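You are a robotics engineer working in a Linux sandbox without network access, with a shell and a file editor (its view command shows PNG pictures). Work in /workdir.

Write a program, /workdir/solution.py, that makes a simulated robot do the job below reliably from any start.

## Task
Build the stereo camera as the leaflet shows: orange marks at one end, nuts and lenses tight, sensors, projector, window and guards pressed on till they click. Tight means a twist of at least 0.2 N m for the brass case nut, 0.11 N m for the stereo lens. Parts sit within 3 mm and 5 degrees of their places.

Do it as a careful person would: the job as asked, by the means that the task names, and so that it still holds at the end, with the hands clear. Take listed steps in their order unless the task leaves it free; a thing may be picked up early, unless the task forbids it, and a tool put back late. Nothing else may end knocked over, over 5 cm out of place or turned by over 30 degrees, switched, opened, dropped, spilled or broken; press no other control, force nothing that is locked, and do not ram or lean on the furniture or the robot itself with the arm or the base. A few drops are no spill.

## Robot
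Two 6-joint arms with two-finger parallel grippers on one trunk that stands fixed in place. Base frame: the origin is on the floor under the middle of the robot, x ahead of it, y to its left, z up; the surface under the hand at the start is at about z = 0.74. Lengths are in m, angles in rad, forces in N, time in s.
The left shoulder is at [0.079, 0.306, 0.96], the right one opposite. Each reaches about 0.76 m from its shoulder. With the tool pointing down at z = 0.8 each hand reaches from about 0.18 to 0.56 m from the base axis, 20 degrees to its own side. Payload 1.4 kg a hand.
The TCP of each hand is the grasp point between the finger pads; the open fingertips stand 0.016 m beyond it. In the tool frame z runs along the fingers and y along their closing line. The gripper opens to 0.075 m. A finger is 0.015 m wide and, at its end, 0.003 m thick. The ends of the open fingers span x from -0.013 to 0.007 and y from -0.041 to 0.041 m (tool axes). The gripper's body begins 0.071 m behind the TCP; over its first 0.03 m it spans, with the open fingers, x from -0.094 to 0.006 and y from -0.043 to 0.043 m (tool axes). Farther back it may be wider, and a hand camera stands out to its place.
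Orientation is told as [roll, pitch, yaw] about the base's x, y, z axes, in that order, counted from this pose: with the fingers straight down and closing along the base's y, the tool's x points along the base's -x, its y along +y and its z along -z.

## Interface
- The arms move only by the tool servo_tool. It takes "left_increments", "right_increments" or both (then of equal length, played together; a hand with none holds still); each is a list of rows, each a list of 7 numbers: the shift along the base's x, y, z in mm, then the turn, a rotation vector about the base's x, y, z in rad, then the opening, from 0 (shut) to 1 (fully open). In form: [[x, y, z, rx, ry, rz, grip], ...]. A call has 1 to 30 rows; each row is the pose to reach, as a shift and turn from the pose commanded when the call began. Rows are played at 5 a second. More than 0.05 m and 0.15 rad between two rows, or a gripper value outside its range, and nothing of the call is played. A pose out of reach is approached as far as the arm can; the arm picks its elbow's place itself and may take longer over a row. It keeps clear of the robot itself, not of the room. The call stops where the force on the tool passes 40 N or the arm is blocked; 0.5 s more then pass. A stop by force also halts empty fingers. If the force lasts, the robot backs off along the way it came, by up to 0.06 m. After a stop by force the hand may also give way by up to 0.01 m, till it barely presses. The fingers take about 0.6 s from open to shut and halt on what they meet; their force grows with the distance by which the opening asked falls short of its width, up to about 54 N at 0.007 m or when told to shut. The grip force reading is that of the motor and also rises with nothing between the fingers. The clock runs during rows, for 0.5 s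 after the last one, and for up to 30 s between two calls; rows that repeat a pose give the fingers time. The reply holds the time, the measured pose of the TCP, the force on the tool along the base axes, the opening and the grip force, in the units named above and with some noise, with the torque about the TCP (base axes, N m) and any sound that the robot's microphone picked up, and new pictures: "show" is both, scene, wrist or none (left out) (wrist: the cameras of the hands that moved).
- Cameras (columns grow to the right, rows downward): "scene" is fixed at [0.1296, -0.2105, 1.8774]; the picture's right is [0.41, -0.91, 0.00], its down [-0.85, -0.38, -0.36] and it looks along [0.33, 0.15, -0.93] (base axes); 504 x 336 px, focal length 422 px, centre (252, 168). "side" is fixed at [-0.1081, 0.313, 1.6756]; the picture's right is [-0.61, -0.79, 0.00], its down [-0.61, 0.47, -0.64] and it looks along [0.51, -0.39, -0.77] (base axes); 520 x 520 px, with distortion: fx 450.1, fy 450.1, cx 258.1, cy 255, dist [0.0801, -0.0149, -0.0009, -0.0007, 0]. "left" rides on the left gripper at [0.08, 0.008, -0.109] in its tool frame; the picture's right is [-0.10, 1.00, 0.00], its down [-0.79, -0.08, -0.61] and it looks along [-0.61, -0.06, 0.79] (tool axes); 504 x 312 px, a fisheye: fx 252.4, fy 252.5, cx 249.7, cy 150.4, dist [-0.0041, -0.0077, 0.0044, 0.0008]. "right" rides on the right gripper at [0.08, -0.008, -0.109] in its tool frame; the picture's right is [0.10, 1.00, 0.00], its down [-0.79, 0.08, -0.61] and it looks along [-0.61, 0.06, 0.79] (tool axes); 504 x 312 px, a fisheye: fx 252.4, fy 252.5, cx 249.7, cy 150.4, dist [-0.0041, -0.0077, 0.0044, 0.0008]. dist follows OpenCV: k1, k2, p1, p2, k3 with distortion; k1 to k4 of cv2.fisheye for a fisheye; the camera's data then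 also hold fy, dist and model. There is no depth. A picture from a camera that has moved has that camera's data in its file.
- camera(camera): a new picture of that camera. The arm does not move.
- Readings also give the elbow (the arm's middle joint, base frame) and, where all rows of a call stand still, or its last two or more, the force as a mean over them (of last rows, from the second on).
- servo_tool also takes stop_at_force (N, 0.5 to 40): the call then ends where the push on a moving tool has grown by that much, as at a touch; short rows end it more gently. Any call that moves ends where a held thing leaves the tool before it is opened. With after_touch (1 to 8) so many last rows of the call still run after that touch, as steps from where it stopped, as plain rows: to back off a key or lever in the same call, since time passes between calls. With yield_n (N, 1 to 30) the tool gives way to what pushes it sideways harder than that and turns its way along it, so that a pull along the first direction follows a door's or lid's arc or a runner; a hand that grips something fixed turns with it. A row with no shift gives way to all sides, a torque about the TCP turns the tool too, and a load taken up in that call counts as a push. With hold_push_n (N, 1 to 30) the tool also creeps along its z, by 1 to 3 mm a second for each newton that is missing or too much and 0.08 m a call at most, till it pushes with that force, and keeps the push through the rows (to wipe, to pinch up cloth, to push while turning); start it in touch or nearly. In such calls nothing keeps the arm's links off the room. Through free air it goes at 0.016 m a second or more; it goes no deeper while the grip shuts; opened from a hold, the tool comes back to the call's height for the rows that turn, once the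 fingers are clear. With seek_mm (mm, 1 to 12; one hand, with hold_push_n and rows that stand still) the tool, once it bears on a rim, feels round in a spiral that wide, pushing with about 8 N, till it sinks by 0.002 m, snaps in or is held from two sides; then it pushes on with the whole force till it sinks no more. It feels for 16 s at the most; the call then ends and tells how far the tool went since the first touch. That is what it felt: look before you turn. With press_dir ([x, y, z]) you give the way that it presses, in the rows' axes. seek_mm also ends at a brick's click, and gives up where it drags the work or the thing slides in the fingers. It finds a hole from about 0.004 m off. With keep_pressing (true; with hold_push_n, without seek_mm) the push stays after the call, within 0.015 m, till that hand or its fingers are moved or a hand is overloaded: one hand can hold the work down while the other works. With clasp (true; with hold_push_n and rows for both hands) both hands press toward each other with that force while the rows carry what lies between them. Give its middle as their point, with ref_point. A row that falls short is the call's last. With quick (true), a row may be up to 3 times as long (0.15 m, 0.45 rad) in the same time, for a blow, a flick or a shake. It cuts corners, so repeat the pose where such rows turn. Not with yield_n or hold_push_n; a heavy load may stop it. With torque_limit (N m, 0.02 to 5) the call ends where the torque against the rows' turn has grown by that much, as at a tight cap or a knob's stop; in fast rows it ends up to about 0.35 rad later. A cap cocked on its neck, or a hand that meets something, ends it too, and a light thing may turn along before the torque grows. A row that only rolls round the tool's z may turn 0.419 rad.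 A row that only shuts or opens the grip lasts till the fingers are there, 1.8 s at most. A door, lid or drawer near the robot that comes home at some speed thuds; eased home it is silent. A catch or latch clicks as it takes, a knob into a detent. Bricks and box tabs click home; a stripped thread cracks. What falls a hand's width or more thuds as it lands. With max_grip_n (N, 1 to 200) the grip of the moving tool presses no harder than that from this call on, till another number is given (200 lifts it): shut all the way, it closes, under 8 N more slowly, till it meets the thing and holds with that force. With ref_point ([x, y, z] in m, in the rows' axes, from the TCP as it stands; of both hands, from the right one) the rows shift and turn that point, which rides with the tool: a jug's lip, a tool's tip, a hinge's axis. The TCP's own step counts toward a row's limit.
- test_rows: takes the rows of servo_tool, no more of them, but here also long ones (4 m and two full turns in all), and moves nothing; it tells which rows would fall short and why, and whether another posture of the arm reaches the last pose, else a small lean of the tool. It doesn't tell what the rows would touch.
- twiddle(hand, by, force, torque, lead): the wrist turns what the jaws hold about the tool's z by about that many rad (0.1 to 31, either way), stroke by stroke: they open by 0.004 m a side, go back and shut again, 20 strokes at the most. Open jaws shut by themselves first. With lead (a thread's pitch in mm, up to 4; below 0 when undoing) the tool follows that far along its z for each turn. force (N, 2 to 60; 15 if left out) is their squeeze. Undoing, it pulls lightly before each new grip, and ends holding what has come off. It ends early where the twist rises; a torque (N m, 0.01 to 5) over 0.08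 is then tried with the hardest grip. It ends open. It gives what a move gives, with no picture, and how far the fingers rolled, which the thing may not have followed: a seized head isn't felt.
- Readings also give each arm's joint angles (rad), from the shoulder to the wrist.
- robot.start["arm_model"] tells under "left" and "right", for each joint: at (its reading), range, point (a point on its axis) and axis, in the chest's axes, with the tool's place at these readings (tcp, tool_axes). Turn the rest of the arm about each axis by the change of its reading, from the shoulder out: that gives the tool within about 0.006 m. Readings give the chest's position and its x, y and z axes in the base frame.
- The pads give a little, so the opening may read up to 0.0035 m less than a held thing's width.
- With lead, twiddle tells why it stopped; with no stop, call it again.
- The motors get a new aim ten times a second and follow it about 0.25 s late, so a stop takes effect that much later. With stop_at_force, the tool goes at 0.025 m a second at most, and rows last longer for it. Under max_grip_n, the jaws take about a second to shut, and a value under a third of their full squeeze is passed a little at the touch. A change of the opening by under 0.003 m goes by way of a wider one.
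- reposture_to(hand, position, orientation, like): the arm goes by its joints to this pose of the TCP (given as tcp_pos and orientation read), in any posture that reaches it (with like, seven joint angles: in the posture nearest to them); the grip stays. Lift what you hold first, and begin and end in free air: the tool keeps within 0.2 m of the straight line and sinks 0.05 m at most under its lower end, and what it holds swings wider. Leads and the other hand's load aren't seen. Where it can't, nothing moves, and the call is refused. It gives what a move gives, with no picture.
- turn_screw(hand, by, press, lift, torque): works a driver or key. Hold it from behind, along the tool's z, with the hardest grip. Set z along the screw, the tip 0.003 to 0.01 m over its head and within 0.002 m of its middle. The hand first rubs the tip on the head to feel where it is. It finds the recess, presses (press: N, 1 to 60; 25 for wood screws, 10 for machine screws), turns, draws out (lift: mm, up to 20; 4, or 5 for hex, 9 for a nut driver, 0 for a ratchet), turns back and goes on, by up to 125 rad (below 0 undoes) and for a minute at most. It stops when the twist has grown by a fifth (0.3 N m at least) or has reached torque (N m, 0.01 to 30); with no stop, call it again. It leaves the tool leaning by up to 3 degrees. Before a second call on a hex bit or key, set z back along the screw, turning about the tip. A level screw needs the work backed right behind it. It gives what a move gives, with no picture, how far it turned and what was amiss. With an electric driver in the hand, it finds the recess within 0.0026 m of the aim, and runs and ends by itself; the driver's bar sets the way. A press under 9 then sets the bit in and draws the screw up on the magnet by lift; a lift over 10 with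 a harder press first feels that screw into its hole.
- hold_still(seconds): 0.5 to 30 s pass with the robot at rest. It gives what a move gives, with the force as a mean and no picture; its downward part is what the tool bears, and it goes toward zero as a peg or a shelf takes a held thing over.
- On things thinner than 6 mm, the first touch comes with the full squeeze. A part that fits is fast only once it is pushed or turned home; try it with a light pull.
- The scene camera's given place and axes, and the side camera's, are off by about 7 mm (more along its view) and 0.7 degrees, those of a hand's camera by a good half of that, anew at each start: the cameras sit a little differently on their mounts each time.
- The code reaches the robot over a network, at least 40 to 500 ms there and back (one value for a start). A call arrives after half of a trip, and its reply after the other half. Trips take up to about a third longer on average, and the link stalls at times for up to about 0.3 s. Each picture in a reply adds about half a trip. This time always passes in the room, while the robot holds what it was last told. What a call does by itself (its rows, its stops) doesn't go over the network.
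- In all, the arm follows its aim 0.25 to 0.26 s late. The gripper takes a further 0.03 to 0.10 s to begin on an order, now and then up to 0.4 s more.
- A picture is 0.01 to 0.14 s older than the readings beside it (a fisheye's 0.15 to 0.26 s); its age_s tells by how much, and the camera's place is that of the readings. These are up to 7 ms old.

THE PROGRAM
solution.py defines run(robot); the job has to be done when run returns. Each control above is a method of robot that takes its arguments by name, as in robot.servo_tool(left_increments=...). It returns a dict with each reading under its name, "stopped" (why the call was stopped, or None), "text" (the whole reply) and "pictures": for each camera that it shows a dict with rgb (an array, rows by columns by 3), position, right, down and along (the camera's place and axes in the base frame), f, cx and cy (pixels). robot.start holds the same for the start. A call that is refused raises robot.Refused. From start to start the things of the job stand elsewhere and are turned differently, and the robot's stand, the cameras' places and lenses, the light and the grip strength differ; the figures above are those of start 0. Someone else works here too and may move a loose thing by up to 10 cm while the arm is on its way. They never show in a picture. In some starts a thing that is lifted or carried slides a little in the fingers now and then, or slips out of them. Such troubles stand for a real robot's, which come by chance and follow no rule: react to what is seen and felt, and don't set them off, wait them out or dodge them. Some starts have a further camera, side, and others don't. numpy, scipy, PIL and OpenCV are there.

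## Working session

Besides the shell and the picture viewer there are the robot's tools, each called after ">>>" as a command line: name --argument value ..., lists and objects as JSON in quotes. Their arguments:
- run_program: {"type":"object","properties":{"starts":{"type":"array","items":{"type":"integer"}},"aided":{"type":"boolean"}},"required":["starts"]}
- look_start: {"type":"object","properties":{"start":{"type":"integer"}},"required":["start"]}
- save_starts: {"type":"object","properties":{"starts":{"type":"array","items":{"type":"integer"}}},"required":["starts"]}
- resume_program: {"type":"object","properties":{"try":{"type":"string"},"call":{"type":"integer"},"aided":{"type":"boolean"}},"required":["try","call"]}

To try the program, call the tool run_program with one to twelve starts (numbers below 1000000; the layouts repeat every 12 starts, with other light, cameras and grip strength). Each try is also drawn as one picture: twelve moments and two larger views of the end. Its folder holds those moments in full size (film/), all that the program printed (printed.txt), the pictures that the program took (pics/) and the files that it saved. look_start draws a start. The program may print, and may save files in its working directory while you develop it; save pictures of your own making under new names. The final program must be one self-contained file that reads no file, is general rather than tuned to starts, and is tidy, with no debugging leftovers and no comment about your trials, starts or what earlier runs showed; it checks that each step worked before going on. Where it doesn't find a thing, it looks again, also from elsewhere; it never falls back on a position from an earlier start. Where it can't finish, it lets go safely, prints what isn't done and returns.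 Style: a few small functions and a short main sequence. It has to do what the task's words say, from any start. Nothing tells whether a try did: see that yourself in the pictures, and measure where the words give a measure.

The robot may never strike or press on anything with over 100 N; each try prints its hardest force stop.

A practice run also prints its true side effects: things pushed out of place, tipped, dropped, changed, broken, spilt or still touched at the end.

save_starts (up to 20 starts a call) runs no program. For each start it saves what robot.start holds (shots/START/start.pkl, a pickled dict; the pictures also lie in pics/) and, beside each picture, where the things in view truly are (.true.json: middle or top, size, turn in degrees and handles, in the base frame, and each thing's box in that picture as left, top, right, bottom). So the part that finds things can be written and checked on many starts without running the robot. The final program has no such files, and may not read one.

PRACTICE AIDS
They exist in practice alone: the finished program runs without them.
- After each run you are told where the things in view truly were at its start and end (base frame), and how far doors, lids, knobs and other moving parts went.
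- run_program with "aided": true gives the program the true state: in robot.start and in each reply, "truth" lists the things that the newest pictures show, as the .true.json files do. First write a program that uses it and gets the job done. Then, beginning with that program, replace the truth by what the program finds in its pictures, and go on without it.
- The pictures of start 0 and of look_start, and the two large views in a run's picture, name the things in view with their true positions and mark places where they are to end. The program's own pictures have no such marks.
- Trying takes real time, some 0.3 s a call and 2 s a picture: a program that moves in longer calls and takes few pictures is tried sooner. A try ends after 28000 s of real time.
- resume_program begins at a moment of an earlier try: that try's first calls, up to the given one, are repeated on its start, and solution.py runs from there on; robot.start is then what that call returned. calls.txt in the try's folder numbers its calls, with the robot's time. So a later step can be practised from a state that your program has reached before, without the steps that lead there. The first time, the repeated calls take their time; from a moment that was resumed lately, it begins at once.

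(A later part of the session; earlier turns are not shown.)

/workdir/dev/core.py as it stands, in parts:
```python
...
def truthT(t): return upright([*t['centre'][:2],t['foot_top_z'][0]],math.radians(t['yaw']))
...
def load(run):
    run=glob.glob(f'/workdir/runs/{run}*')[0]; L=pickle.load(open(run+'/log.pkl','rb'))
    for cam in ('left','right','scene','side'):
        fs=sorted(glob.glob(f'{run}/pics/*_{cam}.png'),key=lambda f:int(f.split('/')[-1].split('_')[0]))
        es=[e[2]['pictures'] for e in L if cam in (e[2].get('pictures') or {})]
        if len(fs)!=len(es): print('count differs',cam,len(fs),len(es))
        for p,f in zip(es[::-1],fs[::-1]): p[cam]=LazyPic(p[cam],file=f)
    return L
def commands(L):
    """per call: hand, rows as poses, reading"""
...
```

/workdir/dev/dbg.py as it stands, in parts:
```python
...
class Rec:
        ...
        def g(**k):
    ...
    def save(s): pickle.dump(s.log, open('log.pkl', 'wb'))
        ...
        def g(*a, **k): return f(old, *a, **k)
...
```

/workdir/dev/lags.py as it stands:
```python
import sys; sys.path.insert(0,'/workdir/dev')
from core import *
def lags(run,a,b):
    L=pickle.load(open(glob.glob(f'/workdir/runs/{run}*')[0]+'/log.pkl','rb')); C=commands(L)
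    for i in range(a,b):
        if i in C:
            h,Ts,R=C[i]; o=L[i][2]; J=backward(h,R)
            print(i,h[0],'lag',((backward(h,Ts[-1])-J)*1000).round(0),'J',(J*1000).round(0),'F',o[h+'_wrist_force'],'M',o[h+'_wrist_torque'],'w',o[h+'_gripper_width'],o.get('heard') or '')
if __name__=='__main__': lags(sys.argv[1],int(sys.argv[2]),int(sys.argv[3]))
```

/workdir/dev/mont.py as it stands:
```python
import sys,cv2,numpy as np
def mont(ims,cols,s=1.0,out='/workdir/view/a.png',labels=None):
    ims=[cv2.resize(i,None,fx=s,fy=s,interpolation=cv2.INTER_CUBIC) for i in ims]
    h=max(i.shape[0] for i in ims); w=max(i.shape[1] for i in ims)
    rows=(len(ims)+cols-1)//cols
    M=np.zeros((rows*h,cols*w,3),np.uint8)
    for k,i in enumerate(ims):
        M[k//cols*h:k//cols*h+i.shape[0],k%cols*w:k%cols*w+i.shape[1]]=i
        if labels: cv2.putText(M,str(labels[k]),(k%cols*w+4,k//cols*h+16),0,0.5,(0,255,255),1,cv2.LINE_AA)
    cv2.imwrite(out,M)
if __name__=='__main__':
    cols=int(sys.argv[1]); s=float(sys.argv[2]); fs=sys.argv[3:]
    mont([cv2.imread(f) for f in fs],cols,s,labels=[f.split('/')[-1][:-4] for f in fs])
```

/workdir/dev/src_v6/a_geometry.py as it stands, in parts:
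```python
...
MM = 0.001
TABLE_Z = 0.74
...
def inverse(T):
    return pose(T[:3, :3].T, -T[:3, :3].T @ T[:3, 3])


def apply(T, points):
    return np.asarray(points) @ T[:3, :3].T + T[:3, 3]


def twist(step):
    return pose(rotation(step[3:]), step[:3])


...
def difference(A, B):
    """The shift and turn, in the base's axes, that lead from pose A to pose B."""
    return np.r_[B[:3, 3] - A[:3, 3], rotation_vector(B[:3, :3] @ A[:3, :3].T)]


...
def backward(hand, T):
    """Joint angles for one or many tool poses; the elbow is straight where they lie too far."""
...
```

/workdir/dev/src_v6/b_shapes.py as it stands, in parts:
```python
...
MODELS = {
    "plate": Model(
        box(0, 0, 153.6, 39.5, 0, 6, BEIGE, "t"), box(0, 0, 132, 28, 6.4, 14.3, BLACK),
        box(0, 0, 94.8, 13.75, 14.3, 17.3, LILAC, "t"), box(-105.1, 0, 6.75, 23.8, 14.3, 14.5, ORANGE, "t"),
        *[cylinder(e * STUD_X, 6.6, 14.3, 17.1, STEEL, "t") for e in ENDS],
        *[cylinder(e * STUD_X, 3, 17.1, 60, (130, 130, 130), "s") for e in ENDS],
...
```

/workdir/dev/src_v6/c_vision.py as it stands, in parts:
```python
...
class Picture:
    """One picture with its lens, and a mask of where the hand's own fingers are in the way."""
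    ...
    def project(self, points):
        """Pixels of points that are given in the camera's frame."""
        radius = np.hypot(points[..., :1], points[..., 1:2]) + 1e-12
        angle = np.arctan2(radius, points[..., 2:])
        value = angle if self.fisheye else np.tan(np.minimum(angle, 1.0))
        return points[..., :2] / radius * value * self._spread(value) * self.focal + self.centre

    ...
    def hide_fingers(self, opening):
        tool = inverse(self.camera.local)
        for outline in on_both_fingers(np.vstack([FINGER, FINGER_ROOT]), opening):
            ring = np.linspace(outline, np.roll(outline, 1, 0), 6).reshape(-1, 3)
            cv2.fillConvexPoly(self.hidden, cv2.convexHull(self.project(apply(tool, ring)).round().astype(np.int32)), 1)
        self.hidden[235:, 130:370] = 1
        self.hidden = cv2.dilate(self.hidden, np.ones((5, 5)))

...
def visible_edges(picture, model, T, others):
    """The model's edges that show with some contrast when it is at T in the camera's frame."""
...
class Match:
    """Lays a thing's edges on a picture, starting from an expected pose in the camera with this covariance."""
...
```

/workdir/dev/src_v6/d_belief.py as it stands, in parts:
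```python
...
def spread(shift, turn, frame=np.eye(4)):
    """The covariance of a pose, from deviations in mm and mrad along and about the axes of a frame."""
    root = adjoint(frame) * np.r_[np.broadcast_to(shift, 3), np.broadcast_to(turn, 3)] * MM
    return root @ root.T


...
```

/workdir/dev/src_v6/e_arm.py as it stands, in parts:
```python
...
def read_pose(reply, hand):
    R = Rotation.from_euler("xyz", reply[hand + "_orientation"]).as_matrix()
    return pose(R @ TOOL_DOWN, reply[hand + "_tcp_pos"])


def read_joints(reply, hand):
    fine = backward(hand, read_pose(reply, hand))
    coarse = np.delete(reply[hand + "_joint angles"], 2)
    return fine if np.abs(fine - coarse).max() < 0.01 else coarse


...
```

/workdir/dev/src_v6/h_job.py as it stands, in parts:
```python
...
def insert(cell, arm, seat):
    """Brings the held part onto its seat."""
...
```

```bash
cd /workdir; cat dev/dbg.py; cat dev/lg.sh; W=200 dev/lg.sh 025_start91 0 24; python dev/lags.py 025_start91 0 20
```

```text
# ======== development only
import pickle, time, sys, traceback
np.set_printoptions(precision=1, suppress=True, linewidth=200)
LOG = open('log.txt', 'w', buffering=1)
def say(*a): print(f"#{len(REC.log) - 1} {REC.clock:.0f}s", *a, file=LOG)
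def tell(*a, **k): say(*a); BRIEF.append(' '.join(map(str, a)))
BRIEF = []
class Rec:
    def __init__(s, robot):
        s.r = robot; s.log = [('start', {}, {**robot.start, 'pictures': {c: {a: b for a, b in p.items() if a != 'rgb'} for c, p in (robot.start.get('pictures') or {}).items()}}, {})]
        s.start = robot.start; s.Refused = robot.Refused; s.cell = None; s.truth = robot.start.get('truth'); s.clock = 0; s.truth_at = 0; s.plate_true = None
    def __getattr__(s, n):
        f = getattr(s.r, n)
        def g(**k):
            t0 = time.time(); o = f(**k); s.log.append((n, k, {**o, 'pictures': {c: {a: b for a, b in p.items() if a != 'rgb'} for c, p in (o.get('pictures') or {}).items()}}, dict(wall=(t0, time.time()), cpu=time.process_time())))
            s.clock = o.get('clock', s.clock)
            if o.get('pictures') and 'truth' in o:
                s.truth = o['truth']; s.truth_at = len(s.log) - 1
                for t in s.truth:
                    if t['name'].endswith('plate'): s.plate_true = truthT(t); s.plate_true[2, 3] = TABLE_Z
            keys = ('clock', 'left', 'right', 'chest', 'stops so far')
            extra = [l for l in o.get('text', '').split('\n') if l.strip() and (not l.startswith(keys) or 'reach' in l)]
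            if o.get('stopped') or extra: say('   !!', o.get('stopped'), ' | '.join(extra)[:300])
            if o.get('stopped') and not ('torque_limit' in k and 'torque' in o['stopped']) or o.get('heard') and 'snap' not in o['heard']: BRIEF.append(f"#{len(s.log)-1}!{str(o.get('stopped'))[:30]}/{o.get('heard')}")
            return o
        return g
    def note(s, **k): s.log[-1][3].update(k)
    def save(s): pickle.dump(s.log, open('log.pkl', 'wb'))
def truthT(t): return upright([*t['centre'][:2], t['foot_top_z'][0]], math.radians(t['yaw']))
def truth_of(thing):
    c = [t for t in REC.truth or [] if t['name'].split()[-1] == thing.kind]
    if not c: return None
    t = min(c, key=lambda t: np.linalg.norm(np.array(t['centre']) - thing.position))
    return t if np.linalg.norm(np.array(t['centre']) - thing.position) < .08 else None
def tr(thing):
    t = truth_of(thing); p = REC.plate_true
    if t is None or p is None: return 'T?' if REC.truth else ''
    l = apply(inverse(p), np.array([*t['centre'][:2], t['foot_top_z'][0]])) * 1000
    return f"T[{l[0]:.0f} {l[1]:.0f} {l[2]:.0f} y{math.degrees(wrapped(math.radians(t['yaw']) - yaw_of(p))):.0f} t{t['tilt']}]"
def bel(thing):
    p = REC.cell.the('plate'); l = inverse(p.pose) @ thing.pose if p else thing.pose
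    return f"{thing.kind} B[{l[0,3]*1000:.1f} {l[1,3]*1000:.1f} {l[2,3]*1000:.1f} y{math.degrees(yaw_of(l)):.1f} t{math.degrees(lean_of(l)):.1f}]{tr(thing)}"
def state(arm):
    o = arm.reply; h = arm.hand; d = difference(arm.reading, arm.command)[:3] * 1000; s = stance_of(h, arm.pose)
    return f"{h[0]}({s[0]:.3f} {s[1]:.3f} {s[2]:.3f} y{math.degrees(s[3]):.0f} t{math.degrees(s[4]):.0f}) lag{d.round(1)} F{np.array(o[h+'_wrist_force'])} Mz{o[h+'_wrist_torque'][2]:.2f} w{o[h+'_gripper_width']*1000:.1f}"
def wrap(owner, name):
    def deco(f):
        old = owner[name] if isinstance(owner, dict) else getattr(owner, name)
        def g(*a, **k): return f(old, *a, **k)
        owner.__setitem__(name, g) if isinstance(owner, dict) else setattr(owner, name, g)
    return deco
G = globals(); MATCHES = []
@wrap(Match, '__init__')
def _(old, m, *a): old(m, *a); MATCHES[:] = [m]
@wrap(G, 'recognise')
def _(old, picture, thing, things):
    r = old(picture, thing, things); m = MATCHES[0]
    if r is not None:
        REC.log[-1][3].setdefault('matches', []).append(dict(kind=thing.kind, hand=picture.camera.parent.hand, T=m.T, expected=m.expected, score=m.score, count=m.count, ok=r, pixels=getattr(m, 'pixels', np.zeros((0, 2))).astype(np.float32), agrees=getattr(m, 'agrees', np.zeros(0, bool)), held=thing.parent is picture.camera.parent, mount=picture.camera.local))
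    return r
@wrap(Cell, '__init__')
def _(old, cell, robot): REC.cell = cell; old(cell, robot)
@wrap(Cell, 'look')
def _(old, cell, arm, *a):
    found = old(cell, arm, *a); ms = REC.log[-1][3].get('matches', [])
    REC.note(hand=arm.hand, pose=arm.pose.copy(), camera=arm.camera.pose.copy(), things=[(t.kind, t.pose.copy(), getattr(t.parent, 'kind', getattr(t.parent, 'hand', None))) for t in cell.things], where=sys._getframe(2).f_code.co_name)
    say('  look', sys._getframe(2).f_code.co_name, state(arm), bel(arm.held or FOCUS[0]) if arm.held or FOCUS[0] in cell.things else '', ' '.join(f"{m['kind'][:3]}{'*' * m['held']}{'' if m['ok'] else '!'}{m['score']*100:.0f}/{m['count']}" for m in ms))
    return found
FOCUS = [None]
@wrap(Cell, 'admit')
def _(old, cell, s, match): t = old(cell, s, match); say('admit', bel(t), t.position[:2].round(3).tolist(), f'q{s.quality:.2f} s{match.score:.2f}'); return t
@wrap(Cell, 'forget')
def _(old, cell, thing):
    if thing in cell.things: say('forget', bel(thing), sys._getframe(2).f_code.co_name)
    old(cell, thing)
@wrap(Cell, 'get_bearings')
def _(old, cell):
    old(cell); n = collections.Counter(t.kind for t in cell.things)
    tell(f'found@{REC.clock:.0f}s', {k: n[k] for k in COUNTS if n[k] != COUNTS[k]} or 'all')
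@wrap(Arm, 'calibrate_camera')
def _(old, arm): old(arm); say('calibrate', arm.hand, arm.calibrated, round(MATCHES[0].score, 2))
@wrap(G, 'pick_up')
def _(old, cell, c):
    FOCUS[0] = c.thing; say('PICK', bel(c.thing), c.arm.hand, f'merit {c.merit:.2f} grip x{c.grip.x*1000:.0f}'); old(cell, c); say('picked', state(c.arm), bel(c.thing)); BRIEF.append(c.thing.kind[:3] + ':' + c.arm.hand[0])
@wrap(G, 'set_down')
def _(old, cell, arm, place): say('SET DOWN', place[:2, 3].round(3).tolist(), round(math.degrees(yaw_of(place)))); BRIEF.append('>' + '/' * round(lean_of(place) / 1.57)); old(cell, arm, place)
@wrap(G, 'try_entry')
def _(old, cell, arm, seat, *a): r = old(cell, arm, seat, *a); say('entry', r, a[-2] * 1000, a[-1]); BRIEF[-1] += '+' if r else '-'; return r
@wrap(G, 'push_home')
def _(old, cell, arm, seat): old(cell, arm, seat); r = not seat.step.clicks and seat.height(arm.held) < seat.thread + (3.5 if seat.long else 2.2) * MM; say('home', r, 'click' * arm.clicked); BRIEF[-1] += 'c' if arm.clicked else 'h' if r else 'x'
@wrap(G, 'is_seated')
def _(old, cell, arm, thing, *a): r = old(cell, arm, thing, *a); say('SEATED', r, bel(thing)); BRIEF[-1] += '' if r else '?'; return r
@wrap(G, 'screw_down')
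def _(old, cell, thing, *a): r = old(cell, thing, *a); say('SCREWED', round(r, 2), bel(thing)); BRIEF[-1] += f' T{r:.1f}'; return r
@wrap(Trouble, '__init__')
def _(old, e, *a): old(e, *a); tell(f'<#{len(REC.log)-1} {a[0]}>')
@wrap(G, 'run')
def _(old, robot):
    global REC
    REC = Rec(robot); t0 = time.time()
    try: old(REC)
    except BaseException: traceback.print_exc(file=LOG); raise
    finally: REC.save(); print(' '.join(BRIEF)[:1500], f'| {REC.clock:.0f}s, wall {time.time()-t0:.0f}, cpu {time.process_time():.0f}')
#!/bin/bash
# lg.sh run from to [grep -v pattern]
awk -v a=$2 -v b=$3 '{n=substr($1,2)+0} n>=a && n<=b' /workdir/runs/$1*/log.txt | grep -v "${4:-^$}" | sed 's/   look / /; s/\[ */[/g; s/  */ /g' | cut -c1-${W:-230}
#0 0s calibrate right True 0.97
#1 2s calibrate left True 0.97
#3 9s scan_long l(0.498 0.201 0.953 y-23 t12) lag[1.5 -1.4 -2.6] F[-3.6 1.4 -1.7] Mz0.02 w75.0 
#3 9s admit plate B[0.0 0.0 0.0 y0.0 t0.0]T[0 0 6 y0 t0] [0.571, 0.028] q0.76 s0.96
#3 9s admit board B[-9.5 115.8 0.0 y-14.1 t0.0]T[-10 116 0 y-14 t0] [0.684, 0.035] q0.67 s0.96
#4 14s scan_long l(0.509 0.089 0.934 y-10 t15) lag[-0.1 -1.5 -3.1] F[-1.7 1.8 -0.4] Mz-0.01 w75.0 pla98/663 boa98/228
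#5 17s scan_long l(0.452 0.128 0.887 y-35 t17) lag[-0.2 1.1 2. ] F[1.7 -1.7 1. ] Mz0.01 w75.0 pla95/499 boa99/232
#6 21s scan_long l(0.543 0.063 0.862 y-11 t23) lag[-0.6 -1.4 -2.1] F[-2.9 1.7 0.1] Mz-0.06 w75.0 pla97/695 boa99/252
#8 29s scan_long r(0.516 -0.029 0.943 y11 t22) lag[-3.9 -0.9 -12.2] F[-10.9 -6.5 -2.8] Mz-0.05 w75.0 pla!23/144 boa!44/134 pla!23/151 boa!44/136
#9 35s scan_long r(0.469 -0.064 0.910 y34 t21) lag[-0.4 -1.1 8.8] F[10.1 6.2 0.6] Mz0.00 w75.0 pla64/318 boa96/264
#10 39s scan_long r(0.534 -0.007 0.862 y12 t23) lag[-0.6 -0.5 -2.2] F[-8.7 -6.2 -1.1] Mz0.07 w75.0 pla!24/169 boa!22/56 pla!25/171 boa!24/61
#12 49s scan_long l(0.502 0.202 0.952 y-22 t12) lag[-0.9 -1.8 -1.6] F[-2.8 1.6 -1.3] Mz0.05 w75.0 pla96/619 boa97/236
#12 49s admit window B[89.8 -196.2 -0.0 y92.2 t0.0]T[90 -196 0 y79 t0] [0.365, -0.061] q0.87 s0.93
#12 49s admit sensor B[-310.7 -20.5 -0.0 y139.1 t0.0]T[-310 -21 0 y-41 t0] [0.555, 0.333] q0.86 s1.00
#12 49s admit sensor B[-175.3 -30.4 -0.0 y143.4 t0.0]T[-175 -31 0 y-37 t0] [0.54, 0.198] q0.86 s0.95
#13 57s scan_long l(0.451 0.142 0.921 y69 t-8) lag[0.2 -1.4 -1. ] F[-2.7 0.7 0.1] Mz-0.01 w75.0 pla98/395 boa98/297 sen100/66 sen98/98
#13 57s admit projector B[-256.9 -71.5 -0.0 y94.3 t0.0]T[-256 -71 0 y164 t0] [0.502, 0.281] q0.85 s1.00
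#13 57s admit spacer B[-112.7 -150.0 -0.0 y91.9 t0.0]T[-113 -150 0 y-126 t0] [0.418, 0.139] q0.67 s1.00
#14 63s scan_long l(0.399 0.296 0.948 y0 t-0) lag[-0.7 1. 2. ] F[2.4 -0.4 -0.2] Mz0.02 w75.0 pla95/346 boa100/66 pro100/139 win86/67 sen100/76 sen100/48 spa90/76
#14 63s admit nut B[-278.2 -162.3 -0.0 y91.7 t0.0]T[-278 -162 0 y-8 t0] [0.41, 0.304] q0.78 s1.00
#14 63s admit nut B[-453.2 -40.1 -0.0 y91.7 t0.0]T[-452 -40 0 y100 t0] [0.538, 0.476] q0.60 s1.00
#14 63s admit spacer B[-337.3 -190.2 -0.0 y91.7 t0.0]T[-337 -190 0 y33 t0] [0.384, 0.364] q0.51 s1.00
#15 69s scan_long l(0.401 0.399 0.947 y-69 t-8) lag[-0.1 0.6 2. ] F[2.2 -0.6 1.1] Mz0.01 w75.0 pla100/67 pro99/136 sen100/27 sen97/60 nut100/90 nut98/88 spa92/68 spa84/63
#17 80s scan_long r(0.507 -0.204 0.958 y20 t14) lag[-0. 2.1 -0.8] F[-3.4 0.1 -1.6] Mz-0.03 w75.0 pla!25/150 boa!33/29 sen67/30 spa!13/9
#17 80s admit window B[61.4 -96.9 0.0 y93.4 t0.0]T? [0.457, -0.036] q0.86 s0.73
#17 80s forget spacer B[-112.8 -150.4 0.0 y93.7 t0.0]T[-113 -150 0 y-126 t0] scan
#18 89s scan_long r(0.463 -0.135 0.923 y-68 t-11) lag[-1.3 2.2 -0.9] F[-3.3 -1.4 -1.1] Mz0.05 w75.0 pla!15/54 boa!22/57 win!50/7 pla!27/100 boa!23/61 win94/29
#19 99s scan_long r(0.391 -0.299 0.948 y1 t0) lag[1. -1.9 1.3] F[1.9 1.4 0.7] Mz-0.01 w75.0 pla!7/44 boa!23/23 win!5/3 win!28/20 pla!20/98 boa!45/56 win!6/4 win!15/11
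#19 99s admit window B[85.8 -91.3 0.0 y92.6 t0.0]T? [0.468, -0.061] q0.85 s0.76
#19 99s forget window B[66.6 -99.8 0.0 y102.8 t0.0]T? scan
#19 99s forget window B[89.9 -196.4 0.0 y96.0 t0.0]T[90 -196 0 y79 t0] scan
#20 107s scan_long r(0.401 -0.399 0.948 y69 t-9) lag[-0.8 -1.7 1.7] F[2.9 -0.2 -0.3] Mz-0.05 w75.0 
#22 117s scan_long l(0.250 0.302 0.951 y-0 t-8) lag[1.7 0.1 -0. ] F[-0.6 0.3 -0.2] Mz-0.03 w75.0 pla99/70 pro93/129 win68/47 sen100/32 sen89/34 nut62/56 spa96/81
#23 122s scan_long l(0.397 0.297 0.950 y46 t-0) lag[1.4 0.8 -0.1] F[-2.2 -1. 0. ] Mz-0.04 w75.0 pla97/422 boa99/260 pro100/138 sen100/76 sen90/72 nut100/80 nut100/94 spa92/74
#24 126s scan_long l(0.500 0.304 0.951 y46 t11) lag[0.3 -1.8 -1.2] F[-3.9 0.1 -1.1] Mz-0.03 w75.0 pla99/70 boa98/227 pro100/73 sen100/98 nut100/83
1 r lag [ 7. -2.  1. -1.  5.  8.] J [-543.  -44. 2096.  990. 1562.  -44.] F [0.1, -1.6, 0.1] M [0.01, -0.01, 0.01] w 0.075 
2 l lag [-0.  7. -3. -7. -5. -1.] J [-536.  -52. 2101.  997. 1572.  -35.] F [-4.8, -4.3, -1.9] M [0.0, -0.04, 0.06] w 0.075 
3 l lag [  3.  19. -23.  11.   1.  -4.] J [ 224.  718.  942. 1277. 1536. -165.] F [-3.6, 1.4, -1.7] M [0.0, -0.03, 0.02] w 0.075 
4 l lag [  5.  16. -17.   9.   9.   7.] J [ 435.  920.  664. 1284. 1610.  231.] F [-1.7, 1.8, -0.4] M [-0.03, 0.03, -0.01] w 0.075 
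5 l lag [ -3. -11.  10.  -6.  -3.  -3.] J [ 407.  534. 1507.  788. 1498. -200.] F [1.7, -1.7, 1.0] M [0.0, 0.03, 0.01] w 0.075 
6 l lag [  4.  13. -18.  14.   6.   7.] J [ 466.  932.  946.  843. 1654.  230.] F [-2.9, 1.7, 0.1] M [0.01, -0.06, -0.06] w 0.075 
7 l lag [-5. -6. -1.  8. -2. -5.] J [-533.  -45. 2109.  950. 1555.  -52.] F [0.7, 0.2, 0.2] M [0.0, 0.02, -0.02] w 0.075 
8 r lag [ 3. 25. -4. 16.  1. -3.] J [ 545. 1021.  451. 1303. 1687.  331.] F [-10.9, -6.5, -2.8] M [0.03, -0.06, -0.05] w 0.075 
9 r lag [ -2. -31.  18.  -8.  -1.  -6.] J [ 530.  667. 1315.  881. 1551.  -62.] F [10.1, 6.2, 0.6] M [-0.07, 0.06, 0.0] w 0.075 
10 r lag [  1.  14. -19.  15.   5.   1.] J [ 562. 1124.  693. 1032. 1669.  353.] F [-8.7, -6.2, -1.1] M [0.02, -0.06, 0.07] w 0.075 
11 r lag [-5.  1. -7.  9. -1. -2.] J [-535.  -12. 2171.  991. 1552.  -29.] F [1.1, -1.5, 0.7] M [-0.06, -0.01, -0.01] w 0.075 
12 l lag [ 3.  8. -8.  9. -6. -8.] J [ 210.  724.  936. 1249. 1533. -151.] F [-2.8, 1.6, -1.3] M [0.0, -0.04, 0.05] w 0.075 
13 l lag [ 1.  1.  3. -5. -5.  7.] J [ 215.  626. 1270. 1242. 1414. 1430.] F [-2.7, 0.7, 0.1] M [0.02, 0.02, -0.01] w 0.075 
14 l lag [-1. -8.  2.  1.  1. -8.] J [  -9.  431. 1431. 1262. 1550.   14.] F [2.4, -0.4, -0.2] M [0.03, 0.02, 0.02] w 0.075 
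15 l lag [-0. -6.  1. -0.  3. -1.] J [ -115.   378.  1537.  1255.  1699. -1294.] F [2.2, -0.6, 1.1] M [-0.07, 0.02, 0.01] w 0.075 
16 l lag [ 1. -3.  7. -6.  5.  8.] J [-552.  -73. 2113.  980. 1564.  -39.] F [0.6, 0.2, 0.3] M [-0.02, -0.01, 0.0] w 0.075 
17 r lag [  4.  20. -30.  24.  -0.   2.] J [ 218.  740. 1033. 1257. 1503. -158.] F [-3.4, 0.1, -1.6] M [-0.01, -0.05, -0.03] w 0.075 
18 r lag [ 6.  4. -2.  3. -1.  5.] J [ 233.  679. 1321. 1286. 1360. 1387.] F [-3.3, -1.4, -1.1] M [0.0, -0.05, 0.05] w 0.075 
19 r lag [-5. -7.  2. -5.  1. -7.] J [  19.  438. 1561. 1301. 1560.  -11.] F [1.9, 1.4, 0.7] M [-0.01, 0.03, -0.01] w 0.075 
```

```bash
cd /workdir; cat dev/replay.py; cat dev/show.py; cat dev/mock.py | head -120
```

```text
# replays the opening looks of a run with the present vision code
import sys; sys.path.insert(0,'/workdir/dev')
from core import *
import io
class Fake:
    def __init__(s,L): s.start=L[0][2]; s.L=L; s.i=0
    def camera(s,camera):
        for e in s.L[s.i+1:]:
            if camera in (e[2].get('pictures') or {}): return e[2]
def replay(run,upto,skip=(),hook=None):
    with contextlib.redirect_stdout(io.StringIO()): L=load(run)
    C=commands(L); R=Fake(L); cell=Cell(R)
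    for arm in cell.arms: arm.calibrate_camera()
    for i in range(1,upto):
        if i not in C: continue
        R.i=i; h,Ts,_=C[i]; arm=cell.arms[h=='right']; arm.command=Ts[-1]; arm.take(L[i][2])
        if L[i][3].get('where')=='scan_long' and i not in skip:
            if hook: hook(i,cell,arm)
            f=cell.scan_long(arm); yield i,cell,arm,f
if __name__=='__main__':
    for run in sys.argv[2:]:
        print(run,end=' ')
        for i,cell,arm,f in replay(run,int(sys.argv[1])): print(f'{i}{arm.hand[0]}:'+'/'.join(f'{(v or 0)*100:.0f}' for t,v in f.items() if v is not None),end=' ')
        print('|',*[np.degrees(np.linalg.norm(difference(a.reading,a.pose)[3:])).round(1) for a in cell.arms],flush=True)
import sys; sys.path.insert(0,'/workdir/dev')
from core import *
def show(run, idx, s=2):
    L=load(run); ims=[]
    for i in idx:
        n,k,o,notes=L[i]; h=notes.get('hand') or next(iter(o['pictures']))
        im=cv2.resize(o['pictures'][h]['rgb'][...,::-1].copy(),None,fx=s,fy=s,interpolation=cv2.INTER_CUBIC)
        for m in notes.get('matches',[]):
            for u,g in zip(m['pixels'],m['agrees']): cv2.circle(im,tuple(((u+.5)*s*16-8).round().astype(int)),12,((0,255,0) if m['ok'] else (255,255,0)) if g else (0,0,255),-1,cv2.LINE_AA,4)
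        cv2.putText(im,f'{run[-2:]} #{i}',(5,20),0,.6,(0,255,255),2); ims.append(im)
    return ims
if __name__=='__main__':
    ims=[]
    for a in sys.argv[1:]:
        r,ii=a.split(':'); ims+=show(r,[int(i) for i in ii.split(',')])
    while len(ims)%2 and len(ims)>1: ims.append(np.zeros_like(ims[0]))
    cv2.imwrite('/workdir/view/a.png',np.vstack([np.hstack(ims[i:i+2]) for i in range(0,len(ims),2)]))
exec(open('/workdir/dev/core.py').read())
import time,os
STIFFNESS=STIFFNESS*1e4
def layout(s):
    f=f'/workdir/dev/layout{s}.pkl'
    if not os.path.exists(f):
        T={}
        for e in load(f'016_start{36+s}'):
            for t in e[2].get('truth',[]):
                if t['name'].split()[-1] in MODELS: T[t['name'],round(t['centre'][0],2),round(t['centre'][1],2)]=t
        pickle.dump(list(T.values()),open(f,'wb'))
    return pickle.load(open(f,'rb'))
class Mock:
    class Refused(Exception): pass
    def __init__(s,n):
        s.start=pickle.load(open(f'/workdir/shots/{n}/start.pkl','rb'));s.T={h:read_pose(s.start,h) for h in SIDE};s.clock=0;s.calls=0;s.w=0;s.mz=0;s.worst=(9,);s.pics=0
    def servo_tool(s,show='none',quick=False,**k):
        h='left' if 'left_increments' in k else 'right';rows=np.array(k[h+'_increments']);assert 1<=len(rows)<=30
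        d=np.diff(np.vstack([np.zeros(7),rows]),axis=0);m=3 if quick else 1
        assert np.linalg.norm(d[:,:3],axis=1).max()<=50*m and np.linalg.norm(d[:,3:6],axis=1).max()<=.15*m+.01,d
        stop=None
        if 'torque_limit' in k:
            s.strokes+=1
            if s.strokes>2: rows=rows[:3];stop='torque'
        Ts=np.array([stepped(s.T[h],r[:6]*[MM,MM,MM,1,1,1]) for r in rows]);T=s.T[h]=Ts[-1];s.clock+=len(rows)/5+1;s.calls+=1;s.pics+=show!='none'
        arm=s.cell.arms[h=='right'];w=rows[-1,6]*.075
        if w==0: w=s.w
        c=clearance(hand_points(w),Ts,s.cell.others(arm.held,s.target)).min()
        if c<s.worst[0]: s.worst=(round(c*1000,1)/1000,s.target and s.target.kind,[sys._getframe(k).f_code.co_name for k in (3,5,6)],min((clearance(hand_points(w),Ts,[t]).min(),t.kind) for t in s.cell.others(arm.held,s.target))[1],clearance(hand_points(w),Ts,[]).min().round(3),np.argmin(clearance(hand_points(w),Ts,s.cell.others(arm.held,s.target))),len(Ts),stance_of(h,Ts[0]),stance_of(h,Ts[-1]),w)
        return {'stopped':stop,'text':'',h+'_tcp_pos':T[:3,3],h+'_orientation':Rotation.from_matrix(T[:3,:3]@TOOL_DOWN).as_euler('xyz'),h+'_gripper_width':w,h+'_joint angles':np.insert(backward(h,T),2,0),h+'_wrist_torque':[0,0,s.mz]}
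Cell.look=Cell.scan=Cell.scan_long=lambda self,arm,reach=0:{t:1 for t in self.things}
Arm.calibrate_camera=lambda self:None
_init=Cell.__init__
def init(self,robot):
    _init(self,robot);robot.cell=self;robot.target=None
    for t in robot.layout:
        T=truthT(t);T[2,3]=TABLE_Z;T=T@MODELS[t['name'].split()[-1]].resting(robot.fall(t));T[:2,3]+=robot.jitter(t);th=Thing(self.belief,t['name'].split()[-1],None,T,spread(0,0));self.things.append(th)
Cell.__init__=init
_pick=pick_up
def pick_up(cell,c):
    R.w=c.grip.width-MM;R.target=c.thing;print(f' {c.thing.kind[:3]}:{c.arm.hand[0]}{c.merit:.1f}',end='',flush=True);_pick(cell,c)
_sd=set_down
def set_down(cell,arm,place): print(f'>({place[0,3]:.2f},{place[1,3]:.2f},{np.degrees(yaw_of(place)):.0f}{"/"*round(lean_of(place)/1.57)})',end='');_sd(cell,arm,place)
_te=try_entry
def try_entry(cell,arm,seat,*a):
    if seat.step.kind=='projector': print('{',*[np.degrees(stance_of(arm.hand,seat.tool(arm.held,0,t))[3:]).round() for t in (a[1][0],a[1][-1])],end='}')
    _te(cell,arm,seat,*a);arm.nudge(np.r_[-UP*.002,0,0,0]);return True
_ph=push_home
def push_home(cell,arm,seat): arm.clicked=True;return _ph(cell,arm,seat)
_ti=tighten
def tighten(cell,thing,seat):
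    w=widest_stroke(cell.arms,thing.kind,seat.pose[:3,3],cell.others(thing));print(f'[{w[0].hand[0]}{np.degrees(w[2]-w[3]):.0f}]',end='');thing.local=inverse(thing.parent.pose)@seat.pose;R.strokes=0;_ti(cell,thing,seat)
_so=Holds.stopover
def stopover(s,places,*a): v,p=_so(s,places,*a);print(f' <{len(places)} src{s.first.max():.1f} v{v:.2f}>',end='');return v,p
Holds.stopover=stopover
Trouble.__init__=lambda s,m:(print(' TROUBLE',m,end=''),Exception.__init__(s,m))[1]
for n in map(int,sys.argv[1:]):
    R=Mock(n%12);R.layout=layout(n%12);rng=np.random.default_rng(n);t0=time.time()
    R.jitter=lambda t:0;R.fall=lambda t:rng.integers(2 if 'spacer' in t['name'] else 3)*(n>=100 and t['name'].split()[-1] not in LONG_KINDS)
    print(n,len(R.layout),end='');run(R);print('\n    clock',round(R.clock),'calls',R.calls,'pics',R.pics,'cpu',round(time.time()-t0),'worst',R.worst)
```

```bash
cd /workdir; python dev/show.py 025_start91:8,9,10,17
```

```text
(no output)
```

View /workdir/view/a.png

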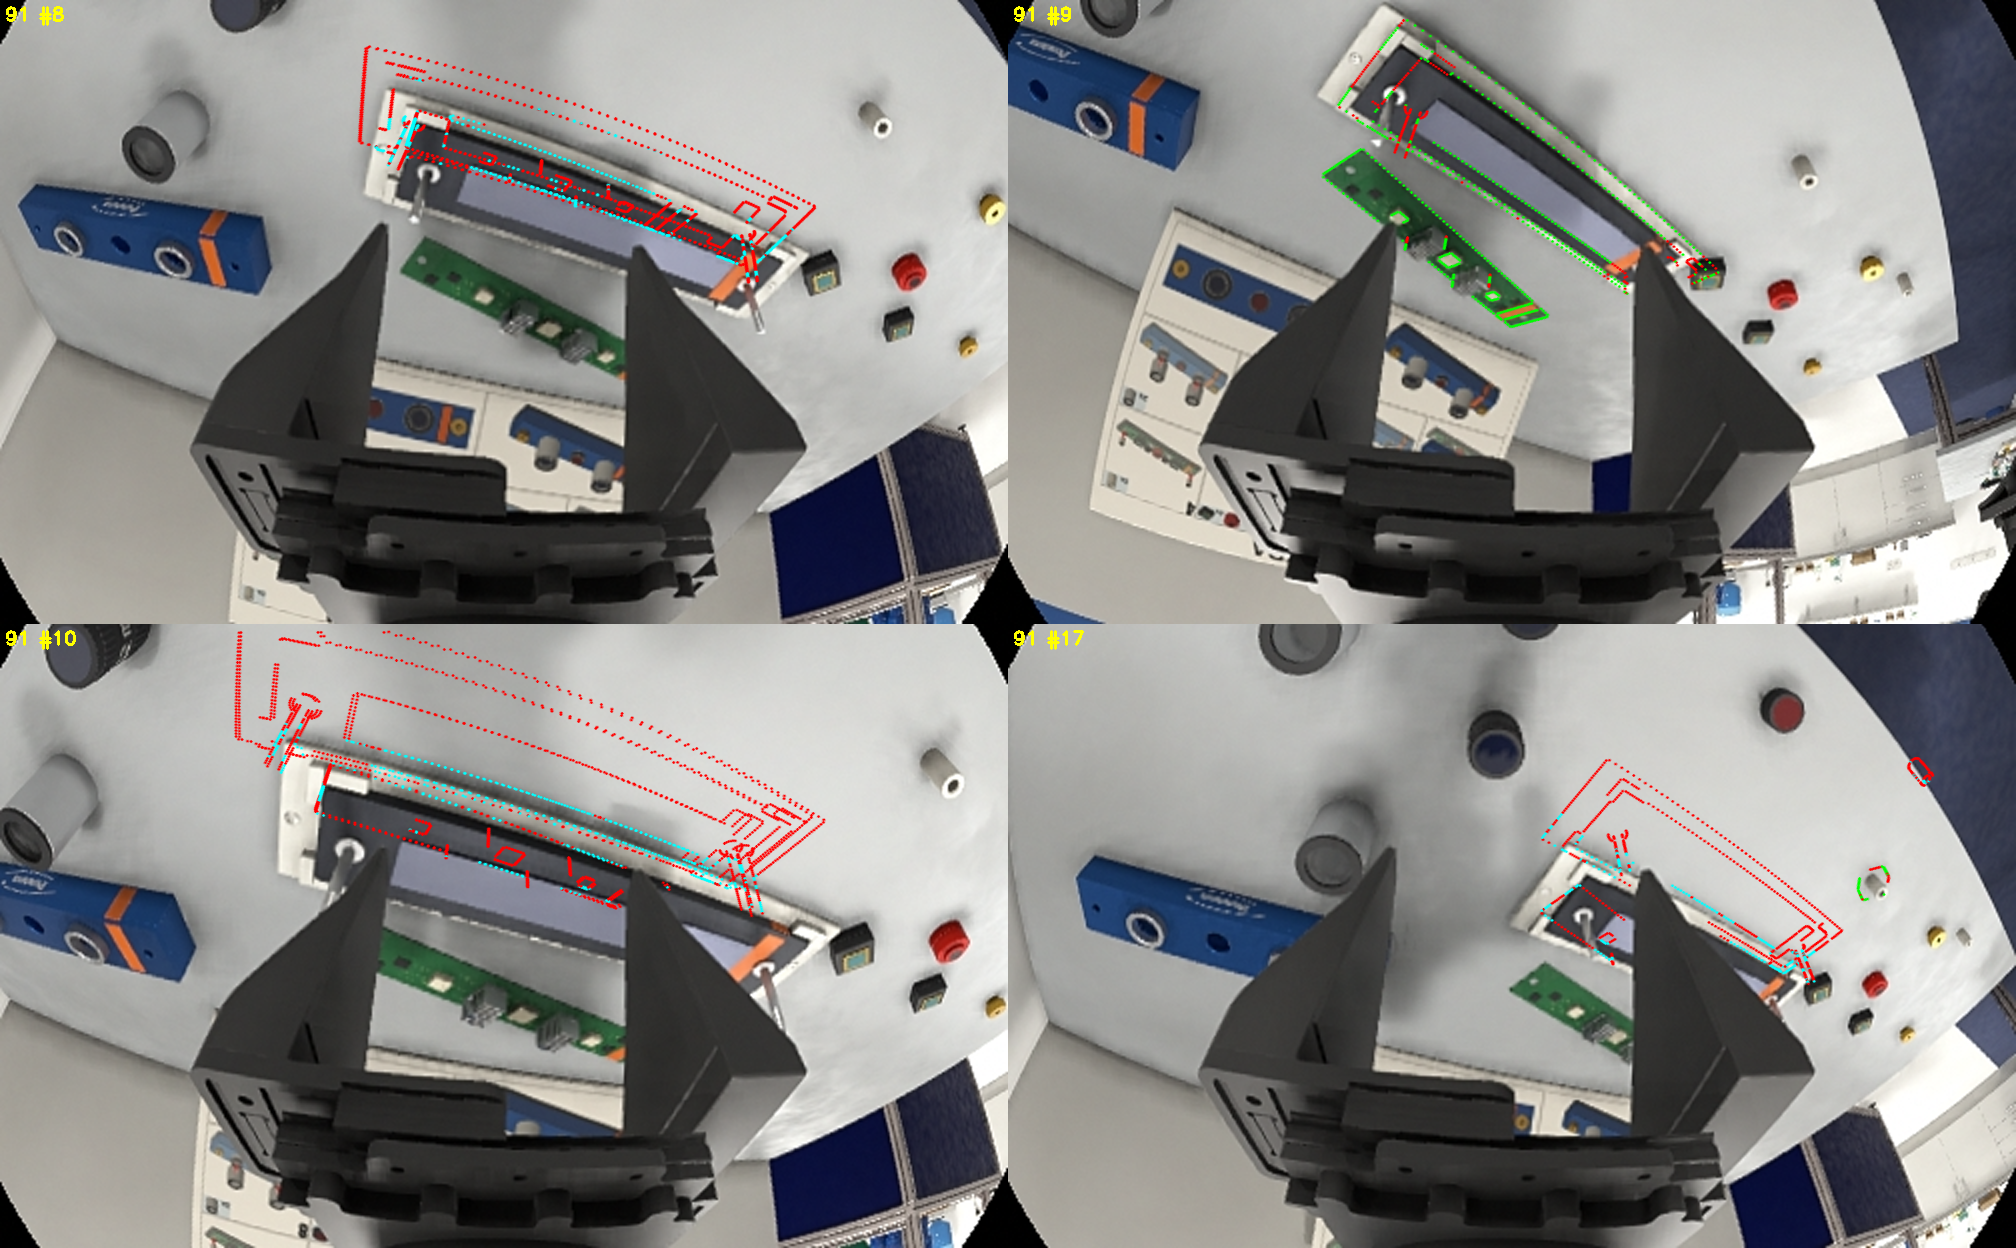

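```bash
cd /workdir; cat dev/core.py; cat > dev/t50.py <<'E'
import sys; sys.path.insert(0,'/workdir/dev')
from core import *
from scipy.optimize import least_squares
L=load('025_start91')
P=[t for t in L[3][2]['truth'] if t['name'].endswith('plate')][0]; PT=truthT(P); PT[2,3]=TABLE_Z; print(PT)
class Cam: pass
clicks={8:[(428,174),(744,286),(413,220),(759,331),(387,89),(815,255)],
 9:[(1393-1008,95),None,(1377-1008,144),None,(1385-1008,4),None],
 10:[(348,850-624),(762,969-624),None,None,(285,742-624),(847,932-624)],
 17:[(1583-1008,916-624),None,(1591-1008,953-624),None,(1567-1008,845-624),None]}
pts=np.array([[116,0,17.1],[-116,0,17.1],[116,0,60],[-116,0,60],[153.6,-39.5,6],[-153.6,-39.5,6]])*MM
for i,cl in clicks.items():
    o=L[i][2]; d=o['pictures']['right']; cam=Cam(); cam.local=L[i][3]['matches'][0]['mount']; pic=Picture(d,cam); pic.hide_fingers(.075)
    rd=read_pose(o,'right'); C=rd@cam.local
    ok=[k for k,c in enumerate(cl) if c]; px=np.array([cl[k] for k in ok])/2
    T0=inverse(C)@PT
    f=lambda x: np.r_[(pic.project(apply(T0@twist(x),pts[ok]))-px).ravel(),x*3]
    x=least_squares(f,np.zeros(6)).x; T=T0@twist(x)
    for _ in range(2):
        m=Match(pic,lambda at: visible_edges(pic,MODELS['plate'],at,[]),T,spread(6,40)); T=m.T
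    Ct=PT@inverse(m.T); tool=Ct@inverse(cam.local)
    print(i,round(m.score,2),m.count,'tool err',(difference(rd,tool)*[1e3,1e3,1e3,57.3,57.3,57.3]).round(1),'joint err',((backward('right',tool)-read_joints(o,'right'))*1000).round(),d.get('age_s'))
E
python dev/t50.py
```

```text
import glob
for _f in sorted(glob.glob('/workdir/dev/src/[a-y]_*.py')): exec(compile(open(_f).read(),_f,'exec'))
import pickle,sys
sys.path.insert(0,'/workdir/dev')
from mont import mont
np.set_printoptions(precision=2,suppress=True,linewidth=200)
def draw(pic,ms,s=2):
    im=cv2.resize(pic.rgb[...,::-1].copy(),None,fx=s,fy=s,interpolation=cv2.INTER_CUBIC)
    for m in ms:
        if not hasattr(m,'pixels'): continue
        for u,g in zip(m.pixels,m.agrees): cv2.circle(im,tuple(((u+.5)*s*16-8).round().astype(int)),12,(0,255,0) if g else (0,0,255),-1,cv2.LINE_AA,4)
    c,_=cv2.findContours(cv2.resize(pic.hidden,None,fx=s,fy=s),cv2.RETR_LIST,cv2.CHAIN_APPROX_NONE);cv2.drawContours(im,c,-1,(255,128,0),1)
    return im
def Tof(o,h): return pose(Rotation.from_euler('xyz',o[h+'_orientation']).as_matrix()@TOOL_DOWN,o[h+'_tcp_pos'])
def camT(p):
    U,_,V=np.linalg.svd(np.array([p['right'],p['down'],p['along']],float).T);return pose(U@V,p['position'])
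def truthT(t): return upright([*t['centre'][:2],t['foot_top_z'][0]],math.radians(t['yaw']))
class LazyPic(dict):
    def __missing__(s,k):
        if k=='rgb': return cv2.imread(s['file'])[...,::-1].copy()
        raise KeyError(k)
def load(run):
    run=glob.glob(f'/workdir/runs/{run}*')[0]; L=pickle.load(open(run+'/log.pkl','rb'))
    for cam in ('left','right','scene','side'):
        fs=sorted(glob.glob(f'{run}/pics/*_{cam}.png'),key=lambda f:int(f.split('/')[-1].split('_')[0]))
        es=[e[2]['pictures'] for e in L if cam in (e[2].get('pictures') or {})]
        if len(fs)!=len(es): print('count differs',cam,len(fs),len(es))
        for p,f in zip(es[::-1],fs[::-1]): p[cam]=LazyPic(p[cam],file=f)
    return L
def commands(L):
    """per call: hand, rows as poses, reading"""
    C={h:read_pose(L[0][2],h) for h in SIDE};out={}
    for i,(n,k,o,notes) in enumerate(L):
        if n!='servo_tool': continue
        h='left' if 'left_increments' in k else 'right'
        Ts=[stepped(C[h],np.array(r[:6])*[MM,MM,MM,1,1,1]) for r in k[h+'_increments']]
        out[i]=(h,[C[h]]+Ts,read_pose(o,h))
        C[h]=read_pose(o,h) if o['stopped'] or 'out of reach' in o['text'] else Ts[-1]
    return out
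[[ 0.    1.    0.    0.57]
 [-1.    0.    0.    0.03]
 [ 0.    0.    1.    0.74]
 [ 0.    0.    0.    1.  ]]
8 0.96 579 tool err [-19.1 -24.2 -39.1  -6.4  10.1   2.3] joint err [ -20.  174. -196.  224.   -8.  -60.] 0.22
9 0.97 496 tool err [36.1  9.4 38.6  1.1 -3.3  2.5] joint err [ -18.   91. -300.  151.   -7.  -61.] 0.212
10 0.98 497 tool err [ -2.9 -16.7  -8.6  -3.5   4.7   2.5] joint err [ -21.  163. -294.  228.   -7.  -66.] 0.215
17 0.98 362 tool err [-1.  -5.7 -0.4 -1.   4.3  2.2] joint err [  -8.   96. -158.  142.   -2.  -48.] 0.21
```

```bash
cd /workdir; ls runs | tr '\n' ' '; cat > dev/t51.py <<'E'
import sys; sys.path.insert(0,'/workdir/dev')
from core import *
rows=[]
for run in sorted(glob.glob('/workdir/runs/02[2-5]*')):
    try: L=pickle.load(open(run+'/log.pkl','rb'))
    except Exception: continue
    C=commands(L); seen={'left':0,'right':0}
    for i,(n,k,o,notes) in enumerate(L):
        ms=[m for m in notes.get('matches',[]) if m['kind']=='plate']
        if not ms or i not in C: continue
        h=notes['hand']; seen[h]+=1
        if seen[h]<=3 or '91' in run and h=='right': continue
        m=ms[0]; J=read_joints(o,h); Jc=np.array([backward(h,T) for T in C[i][1]]); lag=Jc[-1]-J
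        inv=difference(inverse(m['expected']),inverse(m['T']))
        rows.append((int(run[-2:]),i,J[2],Jc[:,2].min(),m['score'],m['count'],np.linalg.norm(inv[:3])*1000,np.degrees(np.linalg.norm(inv[3:])),np.abs(lag[1])*1000,len(m['agrees']),J[1]))
R=np.array(rows); np.save('/tmp/inn.npy',R)
for col in (2,3):
  for lo,hi in zip([0,.45,.55,.65,.75,.85,1,1.2,1.5],[.45,.55,.65,.75,.85,1,1.2,1.5,3]):
    s=R[(R[:,col]>=lo)&(R[:,col]<hi)&(R[:,9]>120)]; g=s[s[:,4]>.7]
    if len(g): print(lo,hi,len(s),'fail',(s[:,4]<.55).mean().round(3),'innov mm',np.percentile(g[:,6],[50,90,99,100]).round(1),'lag',np.percentile(s[:,8],[50,90,99]).round())
  print()
s=R[(R[:,6]>7)&(R[:,4]>.7)&(R[:,9]>120)]; print(s)
E
python dev/t51.py
```

```text
002_start7 003_start0 005_start2 006_start26 007_start26 008_start7 009_start1 010_start1 010_start6 011_start1 012_start1 013_start1 014_start1 015_start1 016_start36 016_start37 016_start38 016_start39 016_start40 016_start41 016_start42 016_start43 016_start44 016_start45 016_start46 016_start47 017_start48 017_start49 017_start50 017_start55 018_start60 018_start61 018_start62 018_start63 018_start64 018_start65 018_start66 018_start67 018_start68 018_start69 018_start70 018_start71 019_start60 020_start68 021_start72 021_start73 021_start74 021_start75 021_start76 021_start77 021_start78 021_start79 021_start80 021_start81 021_start82 021_start83 022_start79 023_start79 024_start79 025_start84 025_start85 025_start86 025_start87 025_start88 025_start89 025_start90 025_start91 025_start92 025_start93 025_start94 025_start95 0.55 0.65 4 fail 0.0 innov mm [0.9 1.3 1.4 1.4] lag [ 7. 12. 14.]
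0.65 0.75 15 fail 0.0 innov mm [0.7 1.1 1.3 1.3] lag [10. 26. 40.]
0.75 0.85 48 fail 0.0 innov mm [0.6 1.  1.2 1.3] lag [15. 35. 51.]
0.85 1 205 fail 0.0 innov mm [0.6 1.3 1.8 5.8] lag [10. 26. 35.]
1 1.2 347 fail 0.0 innov mm [0.5 1.1 1.6 2.5] lag [13. 30. 36.]
1.2 1.5 519 fail 0.0 innov mm [0.5 1.  1.8 3. ] lag [13. 28. 39.]
1.5 3 646 fail 0.0 innov mm [0.5 1.  1.5 2.6] lag [ 7. 16. 26.]

0.45 0.55 1 fail 0.0 innov mm [0.5 0.5 0.5 0.5] lag [3. 3. 3.]
0.55 0.65 9 fail 0.0 innov mm [0.7 1.2 1.4 1.4] lag [ 6. 15. 19.]
0.65 0.75 15 fail 0.0 innov mm [0.6 0.9 1.3 1.3] lag [10. 28. 40.]
0.75 0.85 83 fail 0.0 innov mm [0.7 1.1 1.6 1.7] lag [11. 32. 49.]
0.85 1 257 fail 0.0 innov mm [0.6 1.2 1.8 5.8] lag [10. 24. 36.]
1 1.2 359 fail 0.0 innov mm [0.6 1.1 1.6 2.5] lag [12. 29. 36.]
1.2 1.5 498 fail 0.0 innov mm [0.5 1.  1.8 3. ] lag [13. 28. 39.]
1.5 3 562 fail 0.0 innov mm [0.5 0.9 1.5 2.6] lag [ 8. 17. 27.]

[]
```

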